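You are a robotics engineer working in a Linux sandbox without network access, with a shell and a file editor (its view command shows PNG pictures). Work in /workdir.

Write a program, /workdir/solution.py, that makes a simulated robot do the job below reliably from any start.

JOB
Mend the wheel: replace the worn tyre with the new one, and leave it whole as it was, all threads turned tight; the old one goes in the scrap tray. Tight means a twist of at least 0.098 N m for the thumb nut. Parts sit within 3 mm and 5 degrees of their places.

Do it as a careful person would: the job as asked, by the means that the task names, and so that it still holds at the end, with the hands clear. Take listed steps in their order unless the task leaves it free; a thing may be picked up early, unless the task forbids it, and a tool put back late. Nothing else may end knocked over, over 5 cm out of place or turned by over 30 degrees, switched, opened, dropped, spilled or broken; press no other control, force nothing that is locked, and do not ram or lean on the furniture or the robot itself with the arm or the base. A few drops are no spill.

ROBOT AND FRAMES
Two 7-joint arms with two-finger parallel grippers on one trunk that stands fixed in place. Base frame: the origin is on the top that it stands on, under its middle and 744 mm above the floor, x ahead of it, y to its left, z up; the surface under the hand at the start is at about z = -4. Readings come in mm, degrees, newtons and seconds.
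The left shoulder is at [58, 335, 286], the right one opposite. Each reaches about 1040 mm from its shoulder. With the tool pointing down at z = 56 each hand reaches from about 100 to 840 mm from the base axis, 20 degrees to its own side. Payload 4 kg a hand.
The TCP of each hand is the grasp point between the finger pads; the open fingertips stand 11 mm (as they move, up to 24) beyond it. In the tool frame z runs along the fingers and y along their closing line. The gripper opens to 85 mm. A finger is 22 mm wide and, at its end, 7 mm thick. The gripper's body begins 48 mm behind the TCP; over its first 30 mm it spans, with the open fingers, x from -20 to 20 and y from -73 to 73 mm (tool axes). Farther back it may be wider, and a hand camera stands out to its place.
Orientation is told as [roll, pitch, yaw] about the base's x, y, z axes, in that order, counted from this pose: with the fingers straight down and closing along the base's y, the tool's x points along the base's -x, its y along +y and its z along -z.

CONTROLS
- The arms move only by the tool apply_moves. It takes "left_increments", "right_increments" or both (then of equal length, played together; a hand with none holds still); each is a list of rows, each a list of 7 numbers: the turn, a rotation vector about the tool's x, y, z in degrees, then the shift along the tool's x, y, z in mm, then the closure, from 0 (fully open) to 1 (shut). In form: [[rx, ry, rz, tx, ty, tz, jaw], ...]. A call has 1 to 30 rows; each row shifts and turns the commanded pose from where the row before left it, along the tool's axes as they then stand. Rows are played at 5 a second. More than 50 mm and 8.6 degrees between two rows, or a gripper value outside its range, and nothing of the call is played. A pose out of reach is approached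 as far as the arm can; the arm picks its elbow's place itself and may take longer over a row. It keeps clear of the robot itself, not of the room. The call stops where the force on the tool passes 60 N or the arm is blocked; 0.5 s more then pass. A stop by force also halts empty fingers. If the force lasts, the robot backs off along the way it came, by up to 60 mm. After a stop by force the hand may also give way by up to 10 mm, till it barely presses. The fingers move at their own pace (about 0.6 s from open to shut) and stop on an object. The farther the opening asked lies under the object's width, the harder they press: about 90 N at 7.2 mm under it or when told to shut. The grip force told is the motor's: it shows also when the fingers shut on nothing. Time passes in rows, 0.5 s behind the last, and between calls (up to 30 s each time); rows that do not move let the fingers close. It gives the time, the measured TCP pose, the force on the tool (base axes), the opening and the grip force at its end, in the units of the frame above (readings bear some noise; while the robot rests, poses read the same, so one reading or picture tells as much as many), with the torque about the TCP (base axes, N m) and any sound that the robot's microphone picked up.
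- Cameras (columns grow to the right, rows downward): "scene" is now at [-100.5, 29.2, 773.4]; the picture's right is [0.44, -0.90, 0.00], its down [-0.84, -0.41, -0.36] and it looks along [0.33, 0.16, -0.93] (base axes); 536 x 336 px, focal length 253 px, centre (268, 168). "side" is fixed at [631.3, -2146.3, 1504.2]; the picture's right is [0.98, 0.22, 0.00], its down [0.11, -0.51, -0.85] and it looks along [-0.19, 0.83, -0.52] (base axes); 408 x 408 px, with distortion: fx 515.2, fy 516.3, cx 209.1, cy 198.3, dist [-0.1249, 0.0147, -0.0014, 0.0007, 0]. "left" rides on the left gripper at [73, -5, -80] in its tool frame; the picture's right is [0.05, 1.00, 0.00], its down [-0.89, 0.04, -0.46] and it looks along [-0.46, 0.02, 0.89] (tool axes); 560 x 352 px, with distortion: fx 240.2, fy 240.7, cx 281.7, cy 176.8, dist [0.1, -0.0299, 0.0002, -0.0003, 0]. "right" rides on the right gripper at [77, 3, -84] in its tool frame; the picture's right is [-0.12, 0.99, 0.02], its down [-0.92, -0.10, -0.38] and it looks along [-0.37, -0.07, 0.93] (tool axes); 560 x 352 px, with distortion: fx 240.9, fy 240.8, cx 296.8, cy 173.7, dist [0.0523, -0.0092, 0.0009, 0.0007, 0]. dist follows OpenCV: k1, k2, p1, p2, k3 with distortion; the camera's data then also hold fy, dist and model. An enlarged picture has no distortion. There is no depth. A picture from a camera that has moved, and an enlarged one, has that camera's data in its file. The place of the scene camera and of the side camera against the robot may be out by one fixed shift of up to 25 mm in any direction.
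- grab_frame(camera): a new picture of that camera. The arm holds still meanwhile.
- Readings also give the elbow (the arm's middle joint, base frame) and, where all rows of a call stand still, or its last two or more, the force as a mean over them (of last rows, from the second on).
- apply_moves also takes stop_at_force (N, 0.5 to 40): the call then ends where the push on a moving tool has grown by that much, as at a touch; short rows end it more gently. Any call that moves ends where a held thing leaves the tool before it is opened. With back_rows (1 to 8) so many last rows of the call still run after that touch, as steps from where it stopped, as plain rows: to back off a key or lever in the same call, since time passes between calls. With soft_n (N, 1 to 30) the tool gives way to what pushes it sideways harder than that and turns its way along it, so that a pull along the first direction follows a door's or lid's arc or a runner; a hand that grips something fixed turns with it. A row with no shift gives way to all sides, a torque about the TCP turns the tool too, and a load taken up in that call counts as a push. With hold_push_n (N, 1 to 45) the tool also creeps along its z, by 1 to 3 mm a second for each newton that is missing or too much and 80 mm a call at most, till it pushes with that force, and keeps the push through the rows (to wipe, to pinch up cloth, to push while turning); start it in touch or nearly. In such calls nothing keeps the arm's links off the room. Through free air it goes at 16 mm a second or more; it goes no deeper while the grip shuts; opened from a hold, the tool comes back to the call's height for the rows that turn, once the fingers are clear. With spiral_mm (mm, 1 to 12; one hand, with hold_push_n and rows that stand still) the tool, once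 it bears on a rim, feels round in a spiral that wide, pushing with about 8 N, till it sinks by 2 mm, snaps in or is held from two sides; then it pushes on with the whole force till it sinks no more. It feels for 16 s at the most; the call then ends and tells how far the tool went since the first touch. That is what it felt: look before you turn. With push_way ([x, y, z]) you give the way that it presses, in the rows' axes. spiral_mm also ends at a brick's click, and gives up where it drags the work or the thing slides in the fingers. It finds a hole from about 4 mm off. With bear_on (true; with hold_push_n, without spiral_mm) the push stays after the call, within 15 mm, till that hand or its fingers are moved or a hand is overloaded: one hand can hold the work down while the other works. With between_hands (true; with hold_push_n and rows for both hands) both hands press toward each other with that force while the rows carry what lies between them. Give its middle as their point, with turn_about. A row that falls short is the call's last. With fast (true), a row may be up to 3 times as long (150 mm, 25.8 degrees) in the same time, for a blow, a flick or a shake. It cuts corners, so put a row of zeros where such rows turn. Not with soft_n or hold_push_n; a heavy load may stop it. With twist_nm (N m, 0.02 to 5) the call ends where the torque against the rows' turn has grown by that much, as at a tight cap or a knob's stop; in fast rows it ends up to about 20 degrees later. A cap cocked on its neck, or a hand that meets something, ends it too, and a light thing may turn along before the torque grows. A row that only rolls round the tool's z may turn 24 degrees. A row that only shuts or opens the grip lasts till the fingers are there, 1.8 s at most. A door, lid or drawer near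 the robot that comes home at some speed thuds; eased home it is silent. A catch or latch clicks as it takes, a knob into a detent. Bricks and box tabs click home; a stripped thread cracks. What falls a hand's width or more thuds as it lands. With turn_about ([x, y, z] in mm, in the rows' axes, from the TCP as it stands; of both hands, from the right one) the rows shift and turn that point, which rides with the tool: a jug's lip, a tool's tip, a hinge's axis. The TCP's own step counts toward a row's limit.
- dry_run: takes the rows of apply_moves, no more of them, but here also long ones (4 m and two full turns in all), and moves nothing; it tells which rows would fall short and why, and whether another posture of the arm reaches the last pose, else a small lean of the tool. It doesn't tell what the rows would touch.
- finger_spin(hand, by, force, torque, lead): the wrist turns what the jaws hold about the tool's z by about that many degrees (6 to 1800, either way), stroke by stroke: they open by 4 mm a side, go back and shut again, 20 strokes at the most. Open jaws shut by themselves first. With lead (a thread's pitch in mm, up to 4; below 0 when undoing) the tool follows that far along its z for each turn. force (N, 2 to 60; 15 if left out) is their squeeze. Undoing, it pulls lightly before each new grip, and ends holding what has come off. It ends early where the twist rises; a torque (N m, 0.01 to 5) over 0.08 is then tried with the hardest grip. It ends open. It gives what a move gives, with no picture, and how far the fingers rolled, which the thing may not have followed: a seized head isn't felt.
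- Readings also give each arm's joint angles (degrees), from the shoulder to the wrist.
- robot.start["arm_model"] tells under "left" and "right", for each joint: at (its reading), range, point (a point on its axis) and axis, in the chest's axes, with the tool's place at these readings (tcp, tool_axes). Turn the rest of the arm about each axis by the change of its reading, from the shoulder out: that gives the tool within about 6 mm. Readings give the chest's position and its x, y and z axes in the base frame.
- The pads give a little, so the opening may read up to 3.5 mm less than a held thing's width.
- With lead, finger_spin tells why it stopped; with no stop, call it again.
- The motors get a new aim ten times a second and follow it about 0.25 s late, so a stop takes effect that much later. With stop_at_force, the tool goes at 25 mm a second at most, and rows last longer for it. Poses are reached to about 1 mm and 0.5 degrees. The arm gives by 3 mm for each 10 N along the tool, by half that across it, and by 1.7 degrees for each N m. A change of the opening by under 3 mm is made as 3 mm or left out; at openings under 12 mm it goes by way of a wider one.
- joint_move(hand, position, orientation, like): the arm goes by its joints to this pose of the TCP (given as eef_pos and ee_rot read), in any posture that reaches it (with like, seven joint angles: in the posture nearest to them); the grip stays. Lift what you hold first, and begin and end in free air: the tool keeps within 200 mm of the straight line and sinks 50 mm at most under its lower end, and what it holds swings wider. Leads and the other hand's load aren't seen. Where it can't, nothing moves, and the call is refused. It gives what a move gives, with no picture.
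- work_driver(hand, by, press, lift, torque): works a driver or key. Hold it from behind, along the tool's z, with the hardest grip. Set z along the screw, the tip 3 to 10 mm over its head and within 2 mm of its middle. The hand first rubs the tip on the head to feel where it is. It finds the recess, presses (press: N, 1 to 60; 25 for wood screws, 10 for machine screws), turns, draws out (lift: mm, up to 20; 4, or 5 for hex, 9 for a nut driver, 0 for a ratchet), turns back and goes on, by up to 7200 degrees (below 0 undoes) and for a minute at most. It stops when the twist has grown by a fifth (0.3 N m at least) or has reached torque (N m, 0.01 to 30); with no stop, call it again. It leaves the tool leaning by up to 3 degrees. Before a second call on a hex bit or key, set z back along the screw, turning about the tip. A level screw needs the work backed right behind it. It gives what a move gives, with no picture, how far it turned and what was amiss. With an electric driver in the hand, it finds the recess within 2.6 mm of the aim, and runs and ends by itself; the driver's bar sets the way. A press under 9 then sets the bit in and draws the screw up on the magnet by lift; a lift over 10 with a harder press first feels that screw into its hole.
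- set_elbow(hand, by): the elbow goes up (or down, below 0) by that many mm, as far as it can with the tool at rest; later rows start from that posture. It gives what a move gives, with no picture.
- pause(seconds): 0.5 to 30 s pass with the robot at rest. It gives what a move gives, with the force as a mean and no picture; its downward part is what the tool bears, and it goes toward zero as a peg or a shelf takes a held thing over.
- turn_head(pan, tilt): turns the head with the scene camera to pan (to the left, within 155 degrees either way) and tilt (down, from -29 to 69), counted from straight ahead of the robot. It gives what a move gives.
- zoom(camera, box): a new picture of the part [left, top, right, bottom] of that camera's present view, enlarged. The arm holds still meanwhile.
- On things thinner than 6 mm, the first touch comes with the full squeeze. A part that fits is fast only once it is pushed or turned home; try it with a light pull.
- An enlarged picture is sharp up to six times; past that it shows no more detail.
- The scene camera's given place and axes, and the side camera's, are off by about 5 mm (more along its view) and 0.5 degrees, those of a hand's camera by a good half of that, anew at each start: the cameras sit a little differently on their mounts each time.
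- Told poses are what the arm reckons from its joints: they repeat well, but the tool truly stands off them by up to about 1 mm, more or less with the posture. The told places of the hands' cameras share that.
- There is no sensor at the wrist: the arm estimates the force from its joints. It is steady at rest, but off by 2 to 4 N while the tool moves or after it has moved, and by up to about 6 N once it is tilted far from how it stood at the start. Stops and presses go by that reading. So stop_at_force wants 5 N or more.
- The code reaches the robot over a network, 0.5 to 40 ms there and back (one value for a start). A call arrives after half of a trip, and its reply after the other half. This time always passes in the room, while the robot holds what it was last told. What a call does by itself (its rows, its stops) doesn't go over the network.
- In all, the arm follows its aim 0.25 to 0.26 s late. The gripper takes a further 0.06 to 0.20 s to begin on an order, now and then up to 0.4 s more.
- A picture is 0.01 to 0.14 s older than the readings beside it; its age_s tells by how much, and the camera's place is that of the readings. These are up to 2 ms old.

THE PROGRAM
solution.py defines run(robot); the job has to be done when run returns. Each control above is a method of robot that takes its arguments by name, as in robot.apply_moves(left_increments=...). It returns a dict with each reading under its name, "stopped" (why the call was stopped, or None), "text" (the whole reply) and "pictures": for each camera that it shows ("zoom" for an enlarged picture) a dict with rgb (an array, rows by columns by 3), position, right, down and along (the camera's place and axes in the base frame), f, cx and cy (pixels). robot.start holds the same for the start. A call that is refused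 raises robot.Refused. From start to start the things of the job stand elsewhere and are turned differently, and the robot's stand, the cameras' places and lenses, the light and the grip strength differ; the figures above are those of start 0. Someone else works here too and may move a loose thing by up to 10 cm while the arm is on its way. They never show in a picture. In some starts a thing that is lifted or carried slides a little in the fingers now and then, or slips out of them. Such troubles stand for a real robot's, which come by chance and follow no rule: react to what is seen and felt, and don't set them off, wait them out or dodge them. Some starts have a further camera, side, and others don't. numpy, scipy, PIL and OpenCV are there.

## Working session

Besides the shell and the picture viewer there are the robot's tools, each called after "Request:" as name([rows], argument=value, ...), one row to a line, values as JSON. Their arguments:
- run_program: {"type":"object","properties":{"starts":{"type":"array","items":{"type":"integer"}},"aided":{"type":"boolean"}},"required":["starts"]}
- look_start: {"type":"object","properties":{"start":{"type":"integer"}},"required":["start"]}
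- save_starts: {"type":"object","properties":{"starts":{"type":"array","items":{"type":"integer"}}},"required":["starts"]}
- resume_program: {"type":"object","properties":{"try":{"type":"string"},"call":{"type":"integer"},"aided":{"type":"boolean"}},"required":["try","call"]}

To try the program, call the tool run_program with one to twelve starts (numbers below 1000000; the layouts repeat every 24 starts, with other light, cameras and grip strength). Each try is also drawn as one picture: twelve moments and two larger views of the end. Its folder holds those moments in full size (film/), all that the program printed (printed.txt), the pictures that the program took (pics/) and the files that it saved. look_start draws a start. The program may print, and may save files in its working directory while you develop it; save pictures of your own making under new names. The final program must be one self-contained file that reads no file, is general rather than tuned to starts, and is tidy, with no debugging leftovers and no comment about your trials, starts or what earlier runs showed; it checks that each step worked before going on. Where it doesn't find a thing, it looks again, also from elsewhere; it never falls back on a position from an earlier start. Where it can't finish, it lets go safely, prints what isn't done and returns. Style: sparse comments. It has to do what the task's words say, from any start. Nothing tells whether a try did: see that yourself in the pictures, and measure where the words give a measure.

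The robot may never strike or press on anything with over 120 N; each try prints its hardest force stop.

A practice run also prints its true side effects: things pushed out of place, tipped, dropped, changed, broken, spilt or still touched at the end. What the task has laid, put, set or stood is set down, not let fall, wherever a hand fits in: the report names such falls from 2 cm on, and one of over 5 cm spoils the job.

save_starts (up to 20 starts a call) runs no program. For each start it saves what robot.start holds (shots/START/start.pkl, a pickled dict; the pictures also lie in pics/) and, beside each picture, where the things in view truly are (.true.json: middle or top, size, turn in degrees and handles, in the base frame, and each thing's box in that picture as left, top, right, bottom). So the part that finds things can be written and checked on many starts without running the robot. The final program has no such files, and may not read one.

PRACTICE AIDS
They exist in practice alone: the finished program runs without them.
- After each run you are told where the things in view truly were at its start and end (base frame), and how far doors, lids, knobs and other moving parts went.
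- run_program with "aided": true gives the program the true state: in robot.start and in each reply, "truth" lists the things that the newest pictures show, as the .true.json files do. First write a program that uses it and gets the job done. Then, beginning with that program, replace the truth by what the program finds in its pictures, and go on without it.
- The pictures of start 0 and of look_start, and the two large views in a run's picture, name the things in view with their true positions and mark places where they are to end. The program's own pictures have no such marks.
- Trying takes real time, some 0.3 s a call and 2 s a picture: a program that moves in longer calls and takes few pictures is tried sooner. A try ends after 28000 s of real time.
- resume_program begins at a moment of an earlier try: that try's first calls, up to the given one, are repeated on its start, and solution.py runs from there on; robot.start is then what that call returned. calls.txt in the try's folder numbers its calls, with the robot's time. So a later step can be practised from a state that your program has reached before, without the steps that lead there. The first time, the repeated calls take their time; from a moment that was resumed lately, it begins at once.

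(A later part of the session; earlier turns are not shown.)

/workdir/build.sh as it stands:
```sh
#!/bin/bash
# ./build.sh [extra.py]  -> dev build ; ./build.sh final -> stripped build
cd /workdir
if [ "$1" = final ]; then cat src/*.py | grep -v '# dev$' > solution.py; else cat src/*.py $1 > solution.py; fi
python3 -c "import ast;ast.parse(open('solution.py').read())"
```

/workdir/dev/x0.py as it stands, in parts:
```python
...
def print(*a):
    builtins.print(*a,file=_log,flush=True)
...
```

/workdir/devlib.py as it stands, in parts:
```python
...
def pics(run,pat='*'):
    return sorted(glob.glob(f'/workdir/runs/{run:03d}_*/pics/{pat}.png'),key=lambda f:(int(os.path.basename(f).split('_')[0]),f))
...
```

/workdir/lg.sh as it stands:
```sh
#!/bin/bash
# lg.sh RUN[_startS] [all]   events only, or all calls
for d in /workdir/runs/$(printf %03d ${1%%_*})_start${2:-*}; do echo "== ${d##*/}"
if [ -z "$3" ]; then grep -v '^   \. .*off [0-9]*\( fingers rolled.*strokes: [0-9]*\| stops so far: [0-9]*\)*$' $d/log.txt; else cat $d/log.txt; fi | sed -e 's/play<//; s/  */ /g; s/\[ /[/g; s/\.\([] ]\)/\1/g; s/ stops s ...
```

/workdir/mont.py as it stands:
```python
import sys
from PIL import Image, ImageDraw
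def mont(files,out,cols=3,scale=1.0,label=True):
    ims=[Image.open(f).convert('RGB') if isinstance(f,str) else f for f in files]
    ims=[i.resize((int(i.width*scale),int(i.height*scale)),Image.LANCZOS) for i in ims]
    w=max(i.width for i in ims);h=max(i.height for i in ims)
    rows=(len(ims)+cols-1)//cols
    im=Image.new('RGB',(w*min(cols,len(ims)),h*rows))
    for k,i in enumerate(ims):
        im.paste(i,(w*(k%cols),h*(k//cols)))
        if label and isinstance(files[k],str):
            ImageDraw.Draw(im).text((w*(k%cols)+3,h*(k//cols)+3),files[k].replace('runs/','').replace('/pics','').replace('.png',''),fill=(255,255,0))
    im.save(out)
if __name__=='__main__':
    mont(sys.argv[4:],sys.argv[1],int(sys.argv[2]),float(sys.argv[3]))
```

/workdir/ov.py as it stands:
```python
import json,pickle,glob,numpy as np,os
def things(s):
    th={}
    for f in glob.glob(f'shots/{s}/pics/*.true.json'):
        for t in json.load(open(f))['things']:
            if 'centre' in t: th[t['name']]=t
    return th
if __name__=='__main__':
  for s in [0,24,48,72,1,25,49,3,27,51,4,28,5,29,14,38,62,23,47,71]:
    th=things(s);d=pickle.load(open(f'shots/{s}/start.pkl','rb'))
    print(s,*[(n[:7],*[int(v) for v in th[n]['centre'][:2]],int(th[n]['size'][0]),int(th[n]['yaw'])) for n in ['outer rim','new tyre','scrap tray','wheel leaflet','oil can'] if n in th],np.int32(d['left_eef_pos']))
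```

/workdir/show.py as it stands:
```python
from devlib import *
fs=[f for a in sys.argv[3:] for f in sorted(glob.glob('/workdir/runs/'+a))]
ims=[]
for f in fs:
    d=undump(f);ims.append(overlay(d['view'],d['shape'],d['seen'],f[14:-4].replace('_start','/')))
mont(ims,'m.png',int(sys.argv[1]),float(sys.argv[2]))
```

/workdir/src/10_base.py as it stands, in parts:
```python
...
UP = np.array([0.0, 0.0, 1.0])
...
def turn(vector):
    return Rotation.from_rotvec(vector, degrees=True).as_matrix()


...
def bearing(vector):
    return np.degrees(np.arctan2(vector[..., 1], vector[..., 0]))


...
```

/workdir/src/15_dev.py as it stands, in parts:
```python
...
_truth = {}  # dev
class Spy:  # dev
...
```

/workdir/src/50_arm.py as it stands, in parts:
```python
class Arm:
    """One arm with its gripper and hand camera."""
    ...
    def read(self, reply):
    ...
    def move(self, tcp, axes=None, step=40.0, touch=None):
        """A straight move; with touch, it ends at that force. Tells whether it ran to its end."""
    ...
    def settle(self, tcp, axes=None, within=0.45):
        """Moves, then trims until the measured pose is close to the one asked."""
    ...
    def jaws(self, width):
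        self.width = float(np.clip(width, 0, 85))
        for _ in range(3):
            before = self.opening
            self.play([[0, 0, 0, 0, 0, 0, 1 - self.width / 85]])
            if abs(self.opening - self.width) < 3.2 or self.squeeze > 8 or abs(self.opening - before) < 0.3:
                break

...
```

View /workdir/runs/018_start10/film.png

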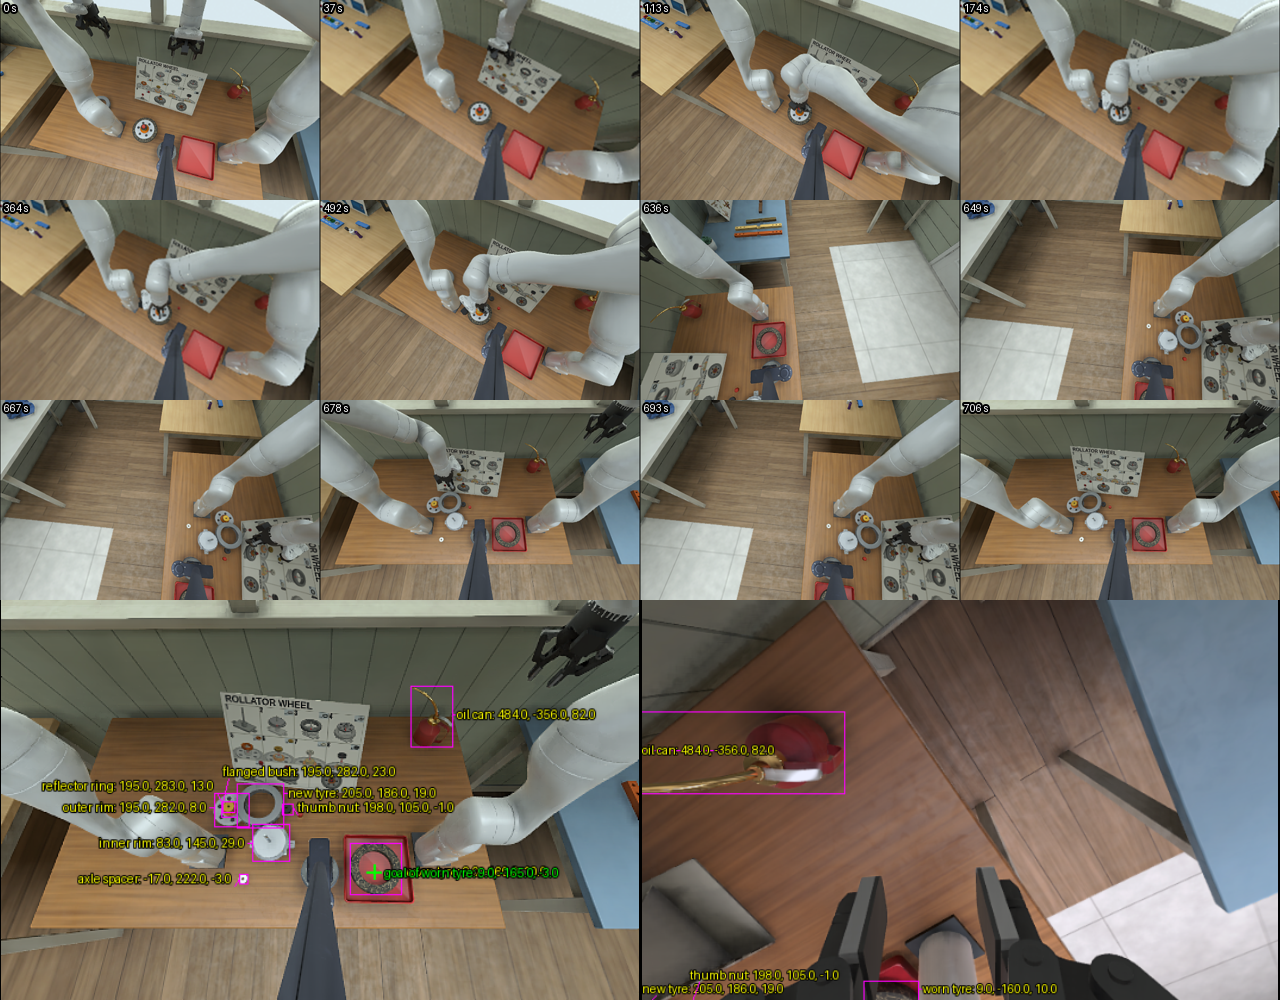

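```bash
cd /workdir && sh='s/ q \[[^]]*\] off [0-9]*//; s/<<genexpr>//'; ./lg.sh 18 10 all | awk '/hold new tyre/,0' | sed "$sh" | cut -c1-230 | sed -n '1p;7,26p'; echo; ./lg.sh 18 8 all | awk '/hold worn tyre/,/STEP fit/' | sed "$sh" | cut -c1-230 | tail -n +6; echo; ./lg.sh 18 11 all | grep -B6 -A9 TROUBLE | sed "$sh" | cut -c1-200
```

```text
hold new tyre left -12.0 [2.9 59.9 37.7]
  277 r 610.2 move [389.1 -519.9 143.4] 150 F [-1 2.1 -0.1] op 35.9 0.2
  278 r 611.7 move [389 -519.2 339.7] 150 F [-0.1 0.8 -0.5] op 35.9 0.0
route left [270 694 53 -120 -12] [137 531 53 -127 -12] [137 531 53 -127 -12]
  279 l 614.0 move [268.6 693.5 53 ] -120 F [-1 -0.2 0 ] op 38.9 0.0
  280 l 615.0 call<raise_elbow<drive [268.7 693.1 53.3] -120 F [-1 -1.4 0.7] op 38.9 0.0 left OOR: row 1
  281 l 616.8 move [137.3 531.2 54.3] -127 F [1.4 -2.8 -1.2] op 38.9 0.1
examine new tyre [-1.9 2.1 0 ] 0.95 ERR[-0.8 2 -0.5] tilt 0.0/0
  283 l 617.6 move<pick [134.7 533.6 54.1] -127 F [0.5 -1 -2.4] op 38.9 0.0
  284 l 619.1 move<probe [134.9 532.9 30.7] -127 F [0 -0.5 0 ] op 38.9 0.1
  285 l 619.8 move<settle [135 533.2 31 ] -127 F [0.2 -0.8 -0.3] op 38.9 0.0
  286 l 620.9 jaws<pick [134.9 533.2 31.1] -127 F [0.3 -0.9 0.3] op 25.2 69.5
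  287 l 622.0 move<rise [135.5 533.7 56.5] -127 F [1.2 -1.2 -1.5] op 25.2 69.4
route left [135 533 155 -127 -12] [260 480 155 -165 -12] [260 230 155 -240 -12] [143 155 155 -255 -12] [143 155 155 -255 -12]
  288 l 624.8 move [134.8 533.8 155.5] -127 F [-1.2 0.4 -1.1] op 25.2 69.6
  289 l 626.3 move [261.2 479.4 155.2] -165 F [-0.3 1.7 -0.2] op 25.2 69.6
  290 l 629.3 move [260.3 230 155.7] 120 F [-1.7 -2 -0.2] op 16.3 0.0 @10: the held thing left the tool; the commanded pose is now the measured one
TROUBLE the tyre slipped out of the fingers
  291 l 631.2 jaws<free_hands [259.4 229.3 155.6] 120 F [0.4 -0.3 -0.7] op 38.5 0.1
  292 l 631.9 move<free_hands [259.5 229.4 155.6] 120 F [0.3 -0.6 -0.5] op 38.5 0.0
route left [260 230 156 120 -12] [256 154 156 120 -12] [256 154 143 120 0]

  224 r 502.6 call<raise_elbow<drive [84.1 202.2 135.7] 60 F [-0.2 -0.2 -0.1] op 37.9 0.1 right OOR: row 1
  225 r 503.3 move [84.2 202.9 137.1] 60 F [0.6 -0.4 0.6] op 37.9 0.0
examine worn tyre [-0.4 1 0 ] 0.85 ERR[-0.7 0.4 0.2] tilt 0.0/0
  227 r 504.1 move<pick [84.1 204.3 136.7] 60 F [0.5 -0.6 0.9] op 37.9 0.4
  228 r 507.6 move<probe [83.4 204.2 61.7] 60 F [1.1 -0.6 0.1] op 37.9 0.1
  229 r 508.3 move<settle [83.4 204.2 61.8] 60 F [0.9 -0.7 0.1] op 37.9 0.0
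  230 r 509.0 settle<pick [84.1 203 61.6] 60 F [0.2 -0.9 0.3] op 37.9 0.1
  231 r 509.7 settle<pick [83.4 204 61.9] 60 F [0.6 -0.4 0 ] op 37.9 0.0
  232 r 511.4 jaws<pick [83.5 203.6 61.6] 60 F [0.7 -0.5 0.3] op 24.7 93.7
  233 r 515.3 move<probe [83.5 203.5 147.4] 60 F [-0.1 -0.7 0.5] op 24.7 93.6
route right [83 204 175 60 0] [259 -111 175 15 0] [259 -111 115 15 0]
  234 r 516.3 move [83.4 202.9 174.9] 60 F [0.6 0.3 -0.9] op 24.7 93.9
  235 r 519.4 move [259.1 -111.3 173.6] 15 F [0.1 0.6 -0.3] op 24.7 93.4
  236 r 520.5 move [258.4 -110.9 113 ] 15 F [0.7 1.5 -0.3] op 24.7 93.5
spot scrap tray [275.9 -174.5 -5.3] 0.71 ERR[-0.1 -2.5 0.4] tilt 0.0/0
route right [259 -111 114 15 0] [261 -118 114 15 0] [261 -118 71 15 0]
  238 r 521.4 move [260.8 -118 113.8] 15 F [0.9 0.6 -0.8] op 24.7 93.3
  239 r 522.3 move [260.4 -118.2 70.6] 15 F [-0.1 -1.5 -0.4] op 24.7 94.4
grasp worn tyre [0.4 0.7 0 ] 0.85 [0.4 0.5 0 ] 0.83 ERR[-0.1 0.9 -0.2] tilt 1.0/0
  241 r 523.1 move<set_down [262.5 -120.7 71 ] 15 F [0.3 0.4 -0.3] op 24.7 93.6
  242 r 525.0 move<probe [262.4 -121.4 38.6] 15 F [-0.2 -0.4 1 ] op 24.7 93.7
  243 r 527.0 move<probe [262.5 -121.1 33.8] 15 F [0.3 -1.8 3.1] op 24.7 93.4 @7: TOUCH
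  244 r 528.4 move<probe [262.7 -120.9 33.8] 15 F [0 -0.9 2.2] op 24.7 93.4 @4: TOUCH
set down worn tyre [0.5 0.7 0 ]
  245 r 529.1 move<let_go [262.7 -120.9 33.8] 15 F [0.4 -0.8 1.6] op 24.7 93.9
  246 r 530.1 jaws<release [262.6 -121 33.5] 15 F [0.4 -0.3 0.5] op 35.3 0.0
  247 r 531.2 move<let_go [262 -121.7 63.7] 15 F [1.6 0 -0.5] op 35.3 0.1
  248 r 532.1 move<rise [262.1 -121.6 108.6] 15 F [-0.6 -0.2 -1.4] op 35.3 0.1
examine worn tyre [4.4 -1.3 0 ] 0.26 ERR[13.4 5.1 -75.6] tilt 0.7/1
STEP fit the new tyre call 249 real 502

examine outer rim [0.1 -1 0 ] 0.85 ERR[0.5 -0.9 0.6] tilt 0.0/0
  173 l 420.2 move<pick [175.6 -160 139.8] 120 F [-1 0 0.5] op 52.5 0.0
  174 l 422.7 move<probe [175.9 -159.7 94.4] 120 F [-0.8 -2.3 2.6] op 52.5 0.1
  175 l 423.5 move<settle [176 -160 94.9] 120 F [-0.9 -1.8 2.7] op 52.5 0.1
  176 l 424.9 jaws<pick [176.5 -159.6 94.8] 120 F [0 -2.5 1.1] op 32.5 32.2
  177 l 427.1 move<probe [176.5 -160.1 141.3] 120 F [-0.8 -1.3 2.3] op 27.3 0.1 @10: the held thing left the tool; the commanded pose is now the measured one
TROUBLE the rim slipped out of the fingers
  178 l 428.1 jaws<free_hands [176.5 -160.2 141.4] 120 F [-0.7 -1.3 2 ] op 52.0 0.1
  179 l 428.8 move<free_hands [176.7 -159.8 148.4] 120 F [0.5 -0.2 0.6] op 52.0 0.1
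route left [177 -160 158 120 0] [176 -134 158 105 0] [176 -134 158 105 0]
  180 l 429.8 move [176.2 -160.1 158.3] 120 F [-2.1 -0.4 -0.5] op 52.0 0.0
  181 l 430.8 move [176.4 -134.3 157.6] 105 F [-0.6 0.8 0.6] op 52.0 0.1
examine outer rim [0.4 -0.2 0 ] 0.85 ERR[0.7 -0.2 0.6] tilt 0.5/0
hold outer rim left 0.0 [0 0 51.9]
  183 l 431.6 jaws<pick [176.5 -134.1 157.5] 105 F [-0.4 0.4 0.5] op 52.0 0.2
route left [176 -134 158 105 0] [176 -159 158 105 0] [176 -159 140 105 0]
```

```bash
cd /workdir && python3 show.py 3 0.75 '018_start8/d0240*' '018_start8/d0249*' '018_start4/*_worn_tyre.pkl'; ./lg.sh 18 8 all | awk '/STEP fit the new/,0' | sed 's/ q \[[^]]*\] off [0-9]*//; s/<<genexpr>//' | cut -c1-200 | head -8; ./lg.sh 18 4 | awk '/STEP put the worn/,/STEP fit/' | grep -v -E '^route|OOR' | sed 's/ q \[[^]]*\] off [0-9]*//; s/<<genexpr>//' | cut -c1-160;  ./lg.sh 18 3 | awk '/STEP put the worn/,/STEP fit/' | grep -v -E 'OOR' | sed 's/ q \[[^]]*\] off [0-9]*//; s/<<genexpr>//' | cut -c1-160
```

```text
STEP fit the new tyre call 249 real 502
route right [262 -121 145 15 0] [250 322 145 -255 0] [250 322 145 -255 0]
  250 r 533.6 move [262.3 -120.9 145 ] 15 F [1.4 1.4 0.2] op 35.3 0.0
  251 r 537.5 move [256 101.4 143.6] -120 F [0.4 0 0.1] op 35.3 0.1
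  252 r 541.5 move [250 321.8 142.2] 105 F [-0.9 -0.9 1.2] op 35.3 0.0
  253 r 543.3 call<raise_elbow<drive [250.1 322 142.4] 105 F [1 -0.2 0 ] op 35.3 0.2 right OOR: row 1
  254 r 544.0 move [249.7 322.6 144.5] 105 F [-0.2 -0.2 0.3] op 35.3 0.0
spot new tyre [248 447.5 -5.3] 0.88 ERR[-1 -1.5 -0.3] tilt 0.0/0
STEP put the worn tyre in the scrap tray call 216 real 463
hold worn tyre left 0.0 [0 57.9 35.4]
examine worn tyre [-0 -0.2 0 ] 0.81 ERR[-0.5 -0.3 -0.3] tilt 0.0/0
spot scrap tray [263.1 -328.5 -3.3] 0.75 ERR[-1.9 2.5 0.3] tilt 0.0/0
grasp worn tyre [0.6 1 -0 ] 0.27 [2.5 -4.2 4.7] 0.38 ERR[-0.9 -4.5 14.8] tilt 0.6/13
  234 l 520.5 move<probe [286.6 -279.2 64.2] 155 F [-0.8 1.5 -0.2] op 25.6 60.6 @5: TOUCH
  235 l 521.9 move<probe [286.8 -278.6 59.6] 155 F [-0.8 0.6 -1.3] op 25.2 58.6 @4: TOUCH
  236 l 523.1 move<probe [287.3 -279.7 56.6] 155 F [0.4 -0.3 -0.8] op 25.2 57.9 @4: TOUCH
  237 l 524.3 move<probe [286.7 -279.6 56.5] 155 F [-0.4 0.4 0.6] op 25.2 57.7 @3: TOUCH
  238 l 525.7 move<probe [286.9 -279.3 56.2] 155 F [0.1 0.4 0.4] op 25.2 57.8 @5: TOUCH
set down worn tyre [0.6 -1.1 20.6]
TROUBLE the worn tyre does not go down into the tray
grasp worn tyre [-0.1 -0.2 0 ] 0.22 [3.6 -2.2 -0 ] 0.39 ERR[4.4 -0.2 10.4] tilt 2.1/7
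  246 l 533.3 move<probe [487.5 -193 47.9] 162 F [0.7 0.6 0.5] op 24.8 56.1 @5: TOUCH
  247 l 534.6 move<probe [487.1 -192.9 46 ] 162 F [-0.6 0.6 0.6] op 24.8 56.2 @3: TOUCH
  248 l 535.9 move<probe [488.2 -192.9 45.8] 162 F [-1 0.2 2.4] op 24.8 56.3 @2: TOUCH
  249 l 537.7 move<probe [487.6 -192.6 45.8] 163 F [0.2 2.1 2.7] op 24.8 55.7 @7: TOUCH
set down worn tyre [0.7 -1.3 13.9]
grasp worn tyre [0.9 -0.6 0 ] 0.26 [0.9 -3.1 7.2] 0.9 ERR[2 1.2 1.9] tilt 5.2/5
  257 l 545.7 move<probe [562.3 -154.9 36.4] -167 F [-1 -0.3 2.1] op 24.8 56.0 @9: TOUCH
  258 l 547.4 move<probe [563.1 -155.4 36.7] -167 F [-1.3 0.6 1.6] op 24.8 56.2 @6: TOUCH
set down worn tyre [0.6 -0.6 1.7]
spot worn tyre [575.1 -213.7 -3.3] 0.79 ERR[-0.9 0.3 0.5] tilt 0.0/0
hold worn tyre left 0.0 [0 57.9 35.4]
examine worn tyre [2.1 1.1 0 ] 0.9 ERR[1.2 1.4 0.5] tilt 0.0/0
spot scrap tray [305.9 -330.4 -3.3] 0.86 ERR[0.9 -1.4 0.3] tilt 0.0/0
spot scrap tray [304.2 -328.4 -3.3] 0.83 ERR[-0.8 0.6 0.3] tilt 0.0/0
grasp worn tyre [0.9 -0.5 -0 ] 0.91 [1 -0.5 -0 ] 0.9 ERR[0 0.1 -0 ] tilt 0.5/0
  287 l 579.7 move<probe [291.6 -275.3 36.4] -167 F [-0.5 0.1 0 ] op 24.5 60.1 @9: TOUCH
  288 l 581.4 move<probe [291.6 -275.3 36.4] -167 F [-0.5 -0.1 0.3] op 24.5 59.5 @5: TOUCH
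set down worn tyre [0.1 -0 0.5]
examine worn tyre [-0.8 -2.6 0 ] 0.89 ERR[0.2 0.1 0.2] tilt 0.1/0
STEP fit the new tyre call 293 real 564
STEP put the worn tyre in the scrap tray call 185 real 398
hold worn tyre left -22.0 [5.9 -59.3 38.6]
route right [232 305 82 42 0] [417 -460 82 -200 0] [417 -460 345 -200 0]
route left [204 725 145 -110 -22] [210 155 145 -165 -22] [138 134 145 -170 -22] [138 134 145 -170 -22]
examine worn tyre [1.2 -1 0 ] 0.88 ERR[1.6 -0.8 -0.2] tilt 0.0/0
route left [138 134 183 -170 -22] [285 280 183 -180 -22] [160 530 183 -150 -22] [137 528 183 -155 -22] [137 528 122 -155 -22]
spot scrap tray none
spot scrap tray [107 552.2 -0.4] 0.63 ERR[-4 -21.8 0.5] tilt 0.0/0
route left [138 528 122 -155 -22] [140 502 122 -155 -22] [140 502 122 -155 -22]
spot scrap tray none
spot scrap tray [91 548.6 -0.4] 0.59 ERR[-20 -25.4 0.5] tilt 0.0/0
route left [140 502 122 -155 -22] [130 503 122 -148 -22] [130 503 122 -148 -22]
spot scrap tray none
spot scrap tray [106.5 567.4 -0.4] 0.62 ERR[-4.5 -6.6 0.5] tilt 0.0/0
route left [130 503 122 -148 -22] [146 522 122 -148 -22] [146 522 122 -148 -22]
spot scrap tray none
spot scrap tray [106.5 551.5 -0.4] 0.66 ERR[-4.5 -22.5 0.5] tilt 0.0/0
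TROUBLE the scrap tray is no longer where it was
route left [146 522 122 -148 -22] [285 130 122 -210 -22] [185 -145 122 -180 -22] [91 -208 122 -148 -22] [91 -208 65 -148 -22]
grasp worn tyre [0.2 0.4 -0.1] 0.47 [1.1 -0.2 -0.4] 0.89 ERR[-0.9 -0.7 -2.5] tilt 2.5/3
set down worn tyre [0.1 -0.5 -2 ]
route left [90 -207 150 -147 -23] [53 -163 150 -147 -23] [53 -163 150 -147 0]
spot worn tyre [53.1 -162.8 -0.4] 0.89 ERR[0.1 -0.8 0.8] tilt 0.0/0
hold worn tyre left 0.0 [0 59.3 35.7]
route left [53 -164 150 -147 0] [10 -120 150 -285 0] [3 -195 150 -417 0] [3 -195 58 -417 0]
examine worn tyre [-1.6 0.8 0 ] 0.8 ERR[-1.5 0 0.8] tilt 0.0/0
route left [2 -194 121 -57 0] [185 -120 121 -15 0] [360 255 121 195 0] [210 605 121 210 0] [68 597 121 220 0] [68 597 121 220 0]
spot scrap tray [110.9 574.2 -0.4] 0.73 ERR[-0.1 0.2 0.5] tilt 0.0/0
route left [68 597 121 -140 0] [73 619 121 -140 0] [73 619 78 -140 0]
grasp worn tyre [0.1 0 0 ] 0.62 [0.2 -1.2 0 ] 0.86 ERR[-0.4 1.7 0.4] tilt 0.0/0
  264 l 528.7 move<probe [75.1 616.3 39.6] -140 F [0.5 0 -1 ] op 25.0 69.1 @8: TOUCH
  265 l 530.0 move<probe [75.6 615.8 39.6] -140 F [1.2 -0.7 0.2] op 25.0 68.8 @4: TOUCH
set down worn tyre [0.6 -0.3 -0.1]
examine worn tyre [-0.4 -0.3 0 ] 0.92 ERR[0 1.3 0.6] tilt 0.1/0
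STEP fit the new tyre call 270 real 530
```

View /workdir/m.png

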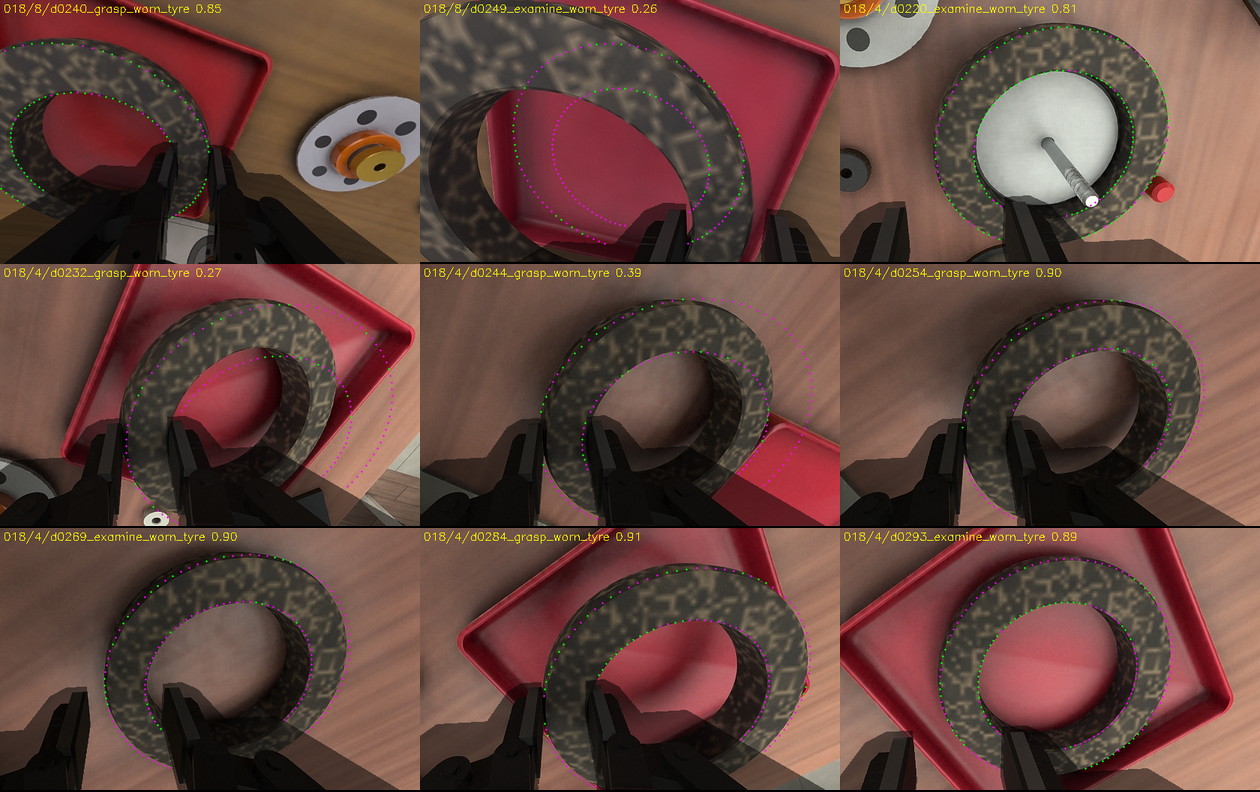

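```bash
cd /workdir && sed -i 's/ | cut -c1-260/ | sed "${Q:-s\/ q \\[[^]]*\\] off [0-9]*\/\/}; s\/<<genexpr>\/\/" | cut -c1-${W:-200}/' lg.sh && for s in 6 3; do ./lg.sh 18 $s all | awk '/^grasp axle cap/{n++} n==2' | grep -v '^route' | head -24; done; grep -c "heard: snap" runs/018*/log.txt | tr '\n' ' '
```

```text
grasp axle cap [0.4 0 -0 ] 0.9 [0.3 0.1 0 ] 0.9 ERR[0.4 0.4 -0.2] tilt 0.0/0
  431 l 936.4 move<thread_on [164.8 -88.7 138.8] -113 F [-0.1 -0.7 -0.9] op 18.7 46.7
  432 l 937.1 move<settle [164.6 -88.5 130.7] -113 F [-0.3 -0.9 -1.5] op 18.7 47.8
  433 l 939.2 move<probe [164.4 -89.4 120.3] -113 F [-1.5 -0.9 2.1] op 18.7 46.9
  434 l 939.9 move<probe [164.4 -89.4 120.2] -113 F [-1.6 -0.1 4 ] op 18.7 46.8
  435 l 941.4 move<thread_on [164.4 -89.5 120 ] -113 F [-2.8 4.3 19.2] op 18.7 46.5
mount axle cap [-0.2 -0.6 -2.2]
  436 l 942.1 move<let_go [164.3 -89.4 120.3] -113 F [-1.6 -0.3 2.6] op 18.7 46.6
  437 l 943.0 jaws<release [164.3 -89.2 119 ] -113 F [-1.4 -1.4 -1 ] op 29.1 0.0 heard: snap
  438 l 943.9 move<let_go [164.4 -88.9 140.7] -113 F [-0.7 -1.7 -1 ] op 29.1 0.0
examine axle cap [0.6 0.7 0 ] 0.88 ERR[1.4 1.2 1.8] tilt 0.4/0
STEP press the axle cap home call 439 real 869
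  440 l 945.1 jaws<touch_cap [164.4 -88.9 140.4] -113 F [-0.5 -1.9 -1.1] op 0.0 34.7
  441 l 945.9 move [163.9 -89.3 145.6] -113 F [-0.3 -1.7 -1.9] op 0.0 34.7
  442 l 946.6 move [164.5 -88.1 146 ] -113 F [-0.2 -1.4 -1 ] op 0.0 34.7
  443 l 947.3 move<settle [164.2 -89 144 ] -113 F [-0.8 -0.3 -1.1] op 0.0 34.8
  444 l 948.0 settle<touch_cap [165.8 -88.2 145 ] -113 F [-0.2 -2 -0.4] op 0.0 35.1
  445 l 948.7 settle<touch_cap [164.2 -88.6 144 ] -113 F [-0.5 -1.8 -1.3] op 0.0 34.9
  446 l 949.4 settle<touch_cap [165.2 -88.6 144.5] -113 F [-1.1 -2.5 -0.9] op 0.0 34.9
  447 l 953.0 move<probe [164.7 -88 131.9] -113 F [-1 -1.5 -0.2] op 0.0 36.7 @16: TOUCH
  448 l 954.5 move<probe [164.7 -88 131.9] -113 F [-0.6 -1.2 -0.2] op 0.0 37.1 @5: TOUCH
  449 l 956.1 move<touch_cap [164.7 -88.2 131.7] -113 F [-1.9 3.9 14.7] op 0.0 36.9
  450 l 957.9 move<touch_cap [164.8 -88.2 131.5] -113 F [-2.9 8.1 28.9] op 0.0 36.7
  451 l 959.2 move<touch_cap [164.8 -88.2 131.4] -113 F [-3.4 10.6 37.6] op 0.0 37.0
grasp axle cap [-0.1 0.1 -0 ] 0.89 [-0.1 0.1 -0 ] 0.89 ERR[0.3 0.4 0.2] tilt 0.4/0
  490 r 970.9 move<thread_on [118 191.2 150.3] 145 F [0.3 -1.6 1 ] op 18.9 71.0
  491 r 971.7 move<settle [118.5 191.3 142 ] 145 F [0.1 -0.5 0.6] op 18.9 70.7
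  492 r 974.0 move<probe [118.6 190.8 130.9] 145 F [-0.2 -0.7 4 ] op 18.9 70.6
  493 r 974.7 move<probe [118.6 190.9 130.8] 145 F [-0.2 -1.1 6.1] op 18.9 71.0
  494 r 976.2 move<thread_on [118.5 191.3 130.6] 145 F [-1.6 -4.5 18 ] op 18.9 70.4
mount axle cap [0.1 0 -2.3]
  495 r 977.0 move<let_go [118.6 190.8 130.9] 145 F [-0.1 0 3.5] op 18.9 70.7
  496 r 977.9 jaws<release [118.6 190.9 129.6] 145 F [0.3 0 1.3] op 29.4 0.0 heard: snap
  497 r 978.8 move<let_go [118.8 191.4 151 ] 145 F [-0.1 -1 0.7] op 29.4 0.2
examine axle cap [1.4 -0.7 0 ] 0.85 ERR[0.7 -0.5 2.6] tilt 0.4/0
STEP press the axle cap home call 498 real 923
  499 r 979.9 jaws<touch_cap [118.9 191.5 150.8] 145 F [0 -1.1 1.2] op 0.0 49.9
  500 r 980.7 move [118.7 191 155.7] 145 F [0 -0.6 0.9] op 0.0 49.5
  501 r 981.4 move<settle [118.8 191.1 154.1] 145 F [0.1 -1.1 0.1] op 0.0 49.7
  502 r 984.9 move<probe [119 191.1 141.4] 145 F [0 0.2 2.5] op 0.0 60.9 @15: TOUCH
  503 r 986.5 move<probe [119 191 141.4] 145 F [-0.5 -0.3 2.5] op 0.0 60.8 @5: TOUCH
  504 r 988.3 move<touch_cap [119 191.1 141.3] 145 F [-1.1 -4.6 14.2] op 0.0 60.4
  505 r 990.0 move<touch_cap [119 191.1 141.1] 145 F [-1.7 -9 26.3] op 0.0 61.0
  506 r 991.5 move<touch_cap [119.1 191.1 141 ] 145 F [-2.1 -12.3 35.1] op 0.0 60.6
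  507 r 992.6 move<touch_cap [119.1 191.1 141 ] 145 F [-2.5 -14.1 40.3] op 0.0 60.5
  508 r 993.6 move<touch_cap [119.1 191.1 140.9] 145 F [-2.6 -15.4 43.7] op 0.0 60.6
  509 r 995.7 move<touch_cap [119.1 191.2 141.4] 145 F [-0.8 -2.2 7.6] op 0.0 60.8
  510 r 996.4 move<touch_cap [118.4 191 157.2] 145 F [0.5 -1 0.2] op 0.0 49.4
runs/018_start0/log.txt:1 runs/018_start1/log.txt:0 runs/018_start10/log.txt:0 runs/018_start11/log.txt:1 runs/018_start12/log.txt:1 runs/018_start3/log.txt:1 runs/018_start4/log.txt:1 runs/018_start5/log.txt:0 runs/018_start6/log.txt:1 runs/018_start7/log.txt:1 runs/018_start8/log.txt:1 runs/018_start9/log.txt:0 
```

```bash
cd /workdir && ./lg.sh 18 | grep -E "^==|heard|^mount axle|cap proud" | cut -c1-110 | sed 's/\[[^]]*\] -\?[0-9]* F/F/' | paste -sd'|' | sed 's/|== /\n/g'; ./lg.sh 18 7 all | awk '/STEP tighten/,/STEP refit the axle/' | tail -12
```

```text
== 018_start0|  48 r 82.1 move<probe F [-1.1 -0.8 1.6] op 0.0 79.5 heard: pop @19: TOUCH|  52 r 86.3 move<touch_cap F [-0.3 -0.3 0.3] op 0.0 63.1 heard: snap|  60 r 98.3 move<draw_off F [-1 0.5 -0.3] op 18.5 76.1 heard: pop
018_start1|  61 r 104.6 move<draw_off F [-1.1 -0.2 0.6] op 19.2 55.0 heard: pop
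018_start10|  67 r 111.8 move<draw_off F [-0.7 1 -1.2] op 18.9 72.0 heard: pop
018_start11|  55 l 95.6 move<draw_off F [-1.6 0.5 3.3] op 18.7 43.3 heard: pop|mount axle cap [0.8 -1.5 0.5]|  429 l 886.4 move<touch_cap F [-4.1 6.5 24 ] op 0.0 44.9 heard: snap|cap proud -0.1
018_start12|  59 l 97.6 move<draw_off F [0.6 1.1 0.3] op 19.2 44.8 heard: pop|  419 l 900.0 move<thread_on F [0.6 8.9 16.8] op 19.2 44.6 heard: snap|mount axle cap [1.2 0.9 -2.4]|cap proud 0.1
018_start3|  58 r 96.0 move<draw_off F [0 -1.1 -0.7] op 18.2 59.1 heard: pop|mount axle cap [0.1 0 -2.3]|  496 r 977.9 jaws<release F [0.3 0 1.3] op 29.4 0.0 heard: snap|cap proud 1.0
018_start4|  63 l 100.5 move<draw_off F [-1 0.9 0.1] op 18.4 52.2 heard: pop|mount axle cap [0.5 -0.8 -2.2]|  513 l 1046.0 move<touch_cap F [-0.8 8.4 37.1] op 0.0 51.6 heard: snap|cap proud 0.2
018_start5
018_start6|  68 l 109.8 move<draw_off F [-0.8 -0.1 -0.4] op 18.5 45.9 heard: pop|mount axle cap [-0.2 -0.6 -2.2]|  437 l 943.0 jaws<release F [-1.4 -1.4 -1 ] op 29.1 0.0 heard: snap|cap proud 1.2|cap proud 1.2
018_start7|  61 l 99.9 move<draw_off F [-0.4 -0.2 -1.6] op 18.4 93.9 heard: pop|mount axle cap [-0.2 -0.5 -1.8]|  434 l 892.6 move<touch_cap F [-2.2 5.1 30.2] op 0.0 84.0 heard: snap|cap proud 0.0
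018_start8|  61 r 99.2 move<draw_off F [-0.6 -0.8 0.8] op 18.0 83.8 heard: pop|  446 r 960.0 move<probe F [2 2.5 -10.7] op 18.0 83.4 heard: snap @9: TOUCH|mount axle cap [0.2 -0.2 -3.1]|cap proud -0.1
018_start9|  65 l 102.2 move<draw_off F [-1.2 -0.7 -0.4] op 18.9 25.8 heard: pop
  388 l 805.9 move<settle [172.4 -1.8 112.2] 155 F [0.2 -0.9 -0.6] op 43.9 0.0
  389 l 813.4 call<spin_nut<tighten_nut [171.6 -2.5 112.2] 65 F [-0.3 0.3 -1.5] op 43.9 0.0 fingers rolled: 90.0 strokes: 2
  390 l 816.3 move<settle [171.6 -2.1 112 ] 155 F [-1 0.2 -1.7] op 43.9 0.0
  391 l 823.7 call<spin_nut<tighten_nut [171.8 -2.1 111.8] 65 F [-0.8 -0.3 -1.1] op 43.9 0.4 fingers rolled: 90.0 strokes: 2
  392 l 826.6 move<settle [171.5 -2.1 111.7] 155 F [-0.6 -0.9 -0.9] op 43.9 0.0
  393 l 834.1 call<spin_nut<tighten_nut [171.7 -1.7 111.4] 65 F [-0.4 0 -1.2] op 43.9 0.0 fingers rolled: 90.0 strokes: 2
  394 l 837.0 move<settle [172.5 -2.1 111.2] 155 F [-1.4 -0.9 -1 ] op 43.9 0.1
  395 l 850.7 call<spin_nut<tighten_nut [172 -2.2 111.4] 147 F [-1.4 -1 -0.2] op 43.5 0.0 fingers rolled: 41.0 strokes: 2 stopped: the twist at the wrist rose to the torque asked for
  396 l 851.4 jaws<release [172 -2.2 111.4] 147 F [-1.3 -1 -0.2] op 43.5 0.1
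  397 l 852.5 move<clear_axle [171.8 -1.9 137.7] 147 F [-1.6 -1.5 -1 ] op 43.9 0.1
nut height 63.64 0.75 ERR[-0.1 -0.2 0.3] tilt 0.0/0
STEP refit the axle cap call 398 real 835
```

```bash
cd /workdir && cat > /tmp/exp.py <<'E'
def run(robot):
    robot = Spy(robot)
    st = dict(robot.start); st["pictures"] = {"right": robot.grab_frame(camera="right")["pictures"]["right"]}
    robot.start = st
    if "arm_model" not in st: print("no model", list(st)); return
    arm = Arm(robot, "right")
    def tyre():
        robot.grab_frame(camera="right"); t = _truth["worn tyre"]; return np.array(t["centre"]), t.get("yaw"), t.get("tilt")
    c0 = tyre()[0]; tcp0, ax0 = arm.tcp.copy(), arm.axes.copy()
    for pinch, da in [(7.5, 0), (7.5, 0), (4, 0), (13, 0), (7.5, 6), (7.5, 12), (7.5, 18), (7.5, 24), (7.5, -6)]:
        R = turn(da * UP); tcp = c0 + R @ (tcp0 - c0); ax = R @ ax0
        arm.jaws(38); arm.move(tcp + 25 * UP, ax); arm.settle(tcp, ax)
        arm.jaws(25.3 - pinch); a = (arm.opening, arm.squeeze)
        arm.move(tcp + 6 * UP); robot.pause(seconds=6); arm.move(tcp - 0.3 * UP); b = arm.opening
        arm.jaws(35.3); t1 = tyre(); arm.move(tcp + 20 * UP, step=12); t2 = tyre()
        print(pinch, da, a, b, "open", t1[0] - c0, t1[1], "up", t2[0] - c0)
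        if t2[0][2] - c0[2] > 5:
            arm.move(tcp - 3 * UP, step=3); print("  press", arm.force, arm.tcp - tcp)
            arm.move(tcp + 20 * UP, step=12); print("  up", tyre()[0] - c0)
E
./build.sh /tmp/exp.py
```

```text
(no output)
```

Request:
resume_program(try="018_start8", call=231, aided=true)

```text
start 8: the program ran to its end; ended at 644 s after 110 calls; force stops 0; side effects: the hand isn't clear of wheel tyre old; picture: runs/019_start8/film.png
truly, at the start (base frame, mm): new tyre middle [249.0, 449.0, 7.0], turned -63.0 degrees; outer rim middle [135.0, 173.0, 55.0], turned -89.0 degrees; reflector ring middle [135.0, 173.0, 60.0], turned -89.0 degrees; thumb nut middle [135.0, 173.0, 90.0], turned -89.0 degrees; axle cap middle [135.0, 173.0, 103.0], turned -89.0 degrees; worn tyre middle [135.0, 173.0, 38.0], turned -89.0 degrees; scrap tray top [276.0, -172.0, -2.0], turned -88.0 degrees; wheel leaflet middle [494.0, 75.0, 123.0], turned -93.0 degrees; scrap tray middle [276.0, -172.0, 6.0], turned -88.0 degrees
truly, at the end (base frame, mm): inner rim middle [135.0, 173.0, 30.0], turned -96.0 degrees; new tyre middle [249.0, 449.0, 7.0], turned -63.0 degrees; outer rim middle [231.0, 36.0, 9.0], turned -89.0 degrees; reflector ring middle [231.0, 36.0, 14.0], turned -89.0 degrees; flanged bush middle [231.0, 36.0, 24.0], turned -89.0 degrees; axle spacer middle [15.0, 216.0, -2.0], turned 85.0 degrees; thumb nut middle [267.0, 180.0, 0.0], turned 169.0 degrees; worn tyre middle [118.0, 168.0, 41.0], turned -109.0 degrees; scrap tray top [276.0, -172.0, -2.0], turned -88.0 degrees; wheel leaflet middle [494.0, 75.0, 123.0], turned -93.0 degrees; scrap tray middle [276.0, -172.0, 6.0], turned -88.0 degrees
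7.5 0 (24.5, 92.8) 24.5 open [ 1. -2.  1.] -90.0 up [ 3. -4. 22.]
  press [-0.1 -5.4 17.2] [-0.3  0.9  6.2]
  up [-20. -12.   0.]
7.5 0 (26.9, 95.8) 26.9 open [-22.  -9.   1.] -120.0 up [-22.  -9.   1.]
4 0 (25.2, 36.2) 24.0 open [-22.  -9.   1.] -118.0 up [-23. -10.   0.]
13 0 (24.7, 96.2) 24.0 open [-18.  -7.   3.] -114.0 up [-23.  -8.   0.]
7.5 6 (18.0, 1.4) 18.0 open [-24.  -8.   0.] -114.0 up [-24.  -8.   0.]
7.5 12 (17.5, 0.1) 18.0 open [-24.  -8.   0.] -114.0 up [-24.  -8.   0.]
7.5 18 (17.5, 0.1) 17.5 open [-24.  -8.   0.] -114.0 up [-24.  -8.   0.]
7.5 24 (17.5, 0.3) 17.5 open [-24.  -8.   0.] -114.0 up [-24.  -8.   0.]
7.5 -6 (23.5, 58.3) 23.3 open [-17.  -6.   3.] -109.0 up [-17.  -6.   3.]
```

```bash
cd /workdir && python3 - <<'E'
s=open('/tmp/exp.py').read()
s=s[:s.index("    for pinch, da")]+'''    for pinch, da in [(3, 0), (4, 0), (5, 0), (6, 0), (7.5, 0), (13, 0)] + [(7.5, a) for a in range(-3, -34, -3)]:
        R = turn(da * UP); tcp = c0 + R @ (tcp0 - c0); ax = R @ ax0
        arm.jaws(38); arm.move(tcp + 6 * UP, ax); arm.settle(tcp, ax)
        arm.jaws(25.3 - pinch); a = (arm.opening, arm.squeeze)
        arm.move(tcp + 5 * UP); arm.move(tcp - 0.3 * UP)
        arm.jaws(35.3); arm.move(tcp + 6 * UP, step=12); t2 = tyre()
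        print(pinch, da, a, "rel", round(bearing(tcp - c0) - t2[1]), "up", t2[0] - c0)
        if t2[0][2] - c0[2] > 2:
            arm.move(tcp); arm.jaws(45); f = arm.force; arm.move(tcp + 6 * UP, step=12); print("  wide", f, tyre()[0] - c0)
'''
open('/tmp/exp.py','w').write(s)
E
./build.sh /tmp/exp.py
```

```text
(no output)
```

Request:
resume_program(try="018_start8", call=231, aided=true)

```text
start 8: the program ran to its end; ended at 652 s after 184 calls; force stops 0; side effects: the hand isn't clear of wheel inner; picture: runs/020_start8/film.png
truly, at the start (base frame, mm): new tyre middle [249.0, 449.0, 7.0], turned -63.0 degrees; outer rim middle [135.0, 173.0, 55.0], turned -89.0 degrees; reflector ring middle [135.0, 173.0, 60.0], turned -89.0 degrees; thumb nut middle [135.0, 173.0, 90.0], turned -89.0 degrees; axle cap middle [135.0, 173.0, 103.0], turned -89.0 degrees; worn tyre middle [135.0, 173.0, 38.0], turned -89.0 degrees; scrap tray top [276.0, -172.0, -2.0], turned -88.0 degrees; wheel leaflet middle [494.0, 75.0, 123.0], turned -93.0 degrees; scrap tray middle [276.0, -172.0, 6.0], turned -88.0 degrees
truly, at the end (base frame, mm): inner rim middle [135.0, 174.0, 30.0], turned -93.0 degrees; new tyre middle [249.0, 449.0, 7.0], turned -63.0 degrees; outer rim middle [231.0, 36.0, 9.0], turned -89.0 degrees; reflector ring middle [231.0, 36.0, 14.0], turned -89.0 degrees; flanged bush middle [231.0, 36.0, 24.0], turned -89.0 degrees; axle spacer middle [15.0, 216.0, -2.0], turned 85.0 degrees; thumb nut middle [267.0, 180.0, 0.0], turned 169.0 degrees; axle cap middle [231.0, 252.0, 2.0], turned -44.0 degrees; worn tyre middle [135.0, 174.0, 38.0], turned -92.0 degrees; wheel leaflet middle [494.0, 75.0, 123.0], turned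 -93.0 degrees
3 0 (24.7, 19.0) rel 238 up [-1.  0.  0.]
4 0 (24.7, 36.7) rel 240 up [ 1. -1.  0.]
5 0 (24.7, 44.5) rel 240 up [-1.  0.  0.]
6 0 (24.7, 63.1) rel 240 up [0. 1. 0.]
7.5 0 (24.7, 84.0) rel 242 up [-1.  1.  0.]
13 0 (24.7, 97.0) rel 242 up [-1.  0.  0.]
7.5 -3 (24.7, 84.3) rel 239 up [-1.  0.  0.]
7.5 -6 (24.7, 75.1) rel 236 up [-1.  0.  0.]
7.5 -9 (24.5, 75.0) rel 233 up [-1.  0.  0.]
7.5 -12 (24.5, 83.9) rel 230 up [-1.  0.  0.]
7.5 -15 (24.7, 75.1) rel 226 up [ 1. -1.  0.]
7.5 -18 (24.7, 83.9) rel 225 up [ 0. -2.  0.]
7.5 -21 (24.7, 75.3) rel 221 up [-5.  0.  6.]
  wide [-0.5 -0.7  1.5] [-5.  0.  6.]
7.5 -24 (17.5, 0.1) rel 221 up [-2.  1.  5.]
  wide [-2.3  2.3  0.9] [-2.  1.  5.]
7.5 -27 (22.3, 54.3) rel 215 up [1. 0. 0.]
7.5 -30 (24.5, 73.8) rel 210 up [0. 0. 0.]
7.5 -33 (25.2, 94.7) rel 209 up [0. 0. 0.]
```

```bash
cd /workdir && python3 -c "
from devlib import *
fs=pics(20,'*right*');print(len(fs));ims=[]
for f in pics(19,'*right*')[-19:-16]+fs[-8:-3]:
    ims.append(Image.open(f).convert('RGB').crop((80,60,420,352)))
mont(ims,'m.png',4,1.0)"
```

```text
21
```

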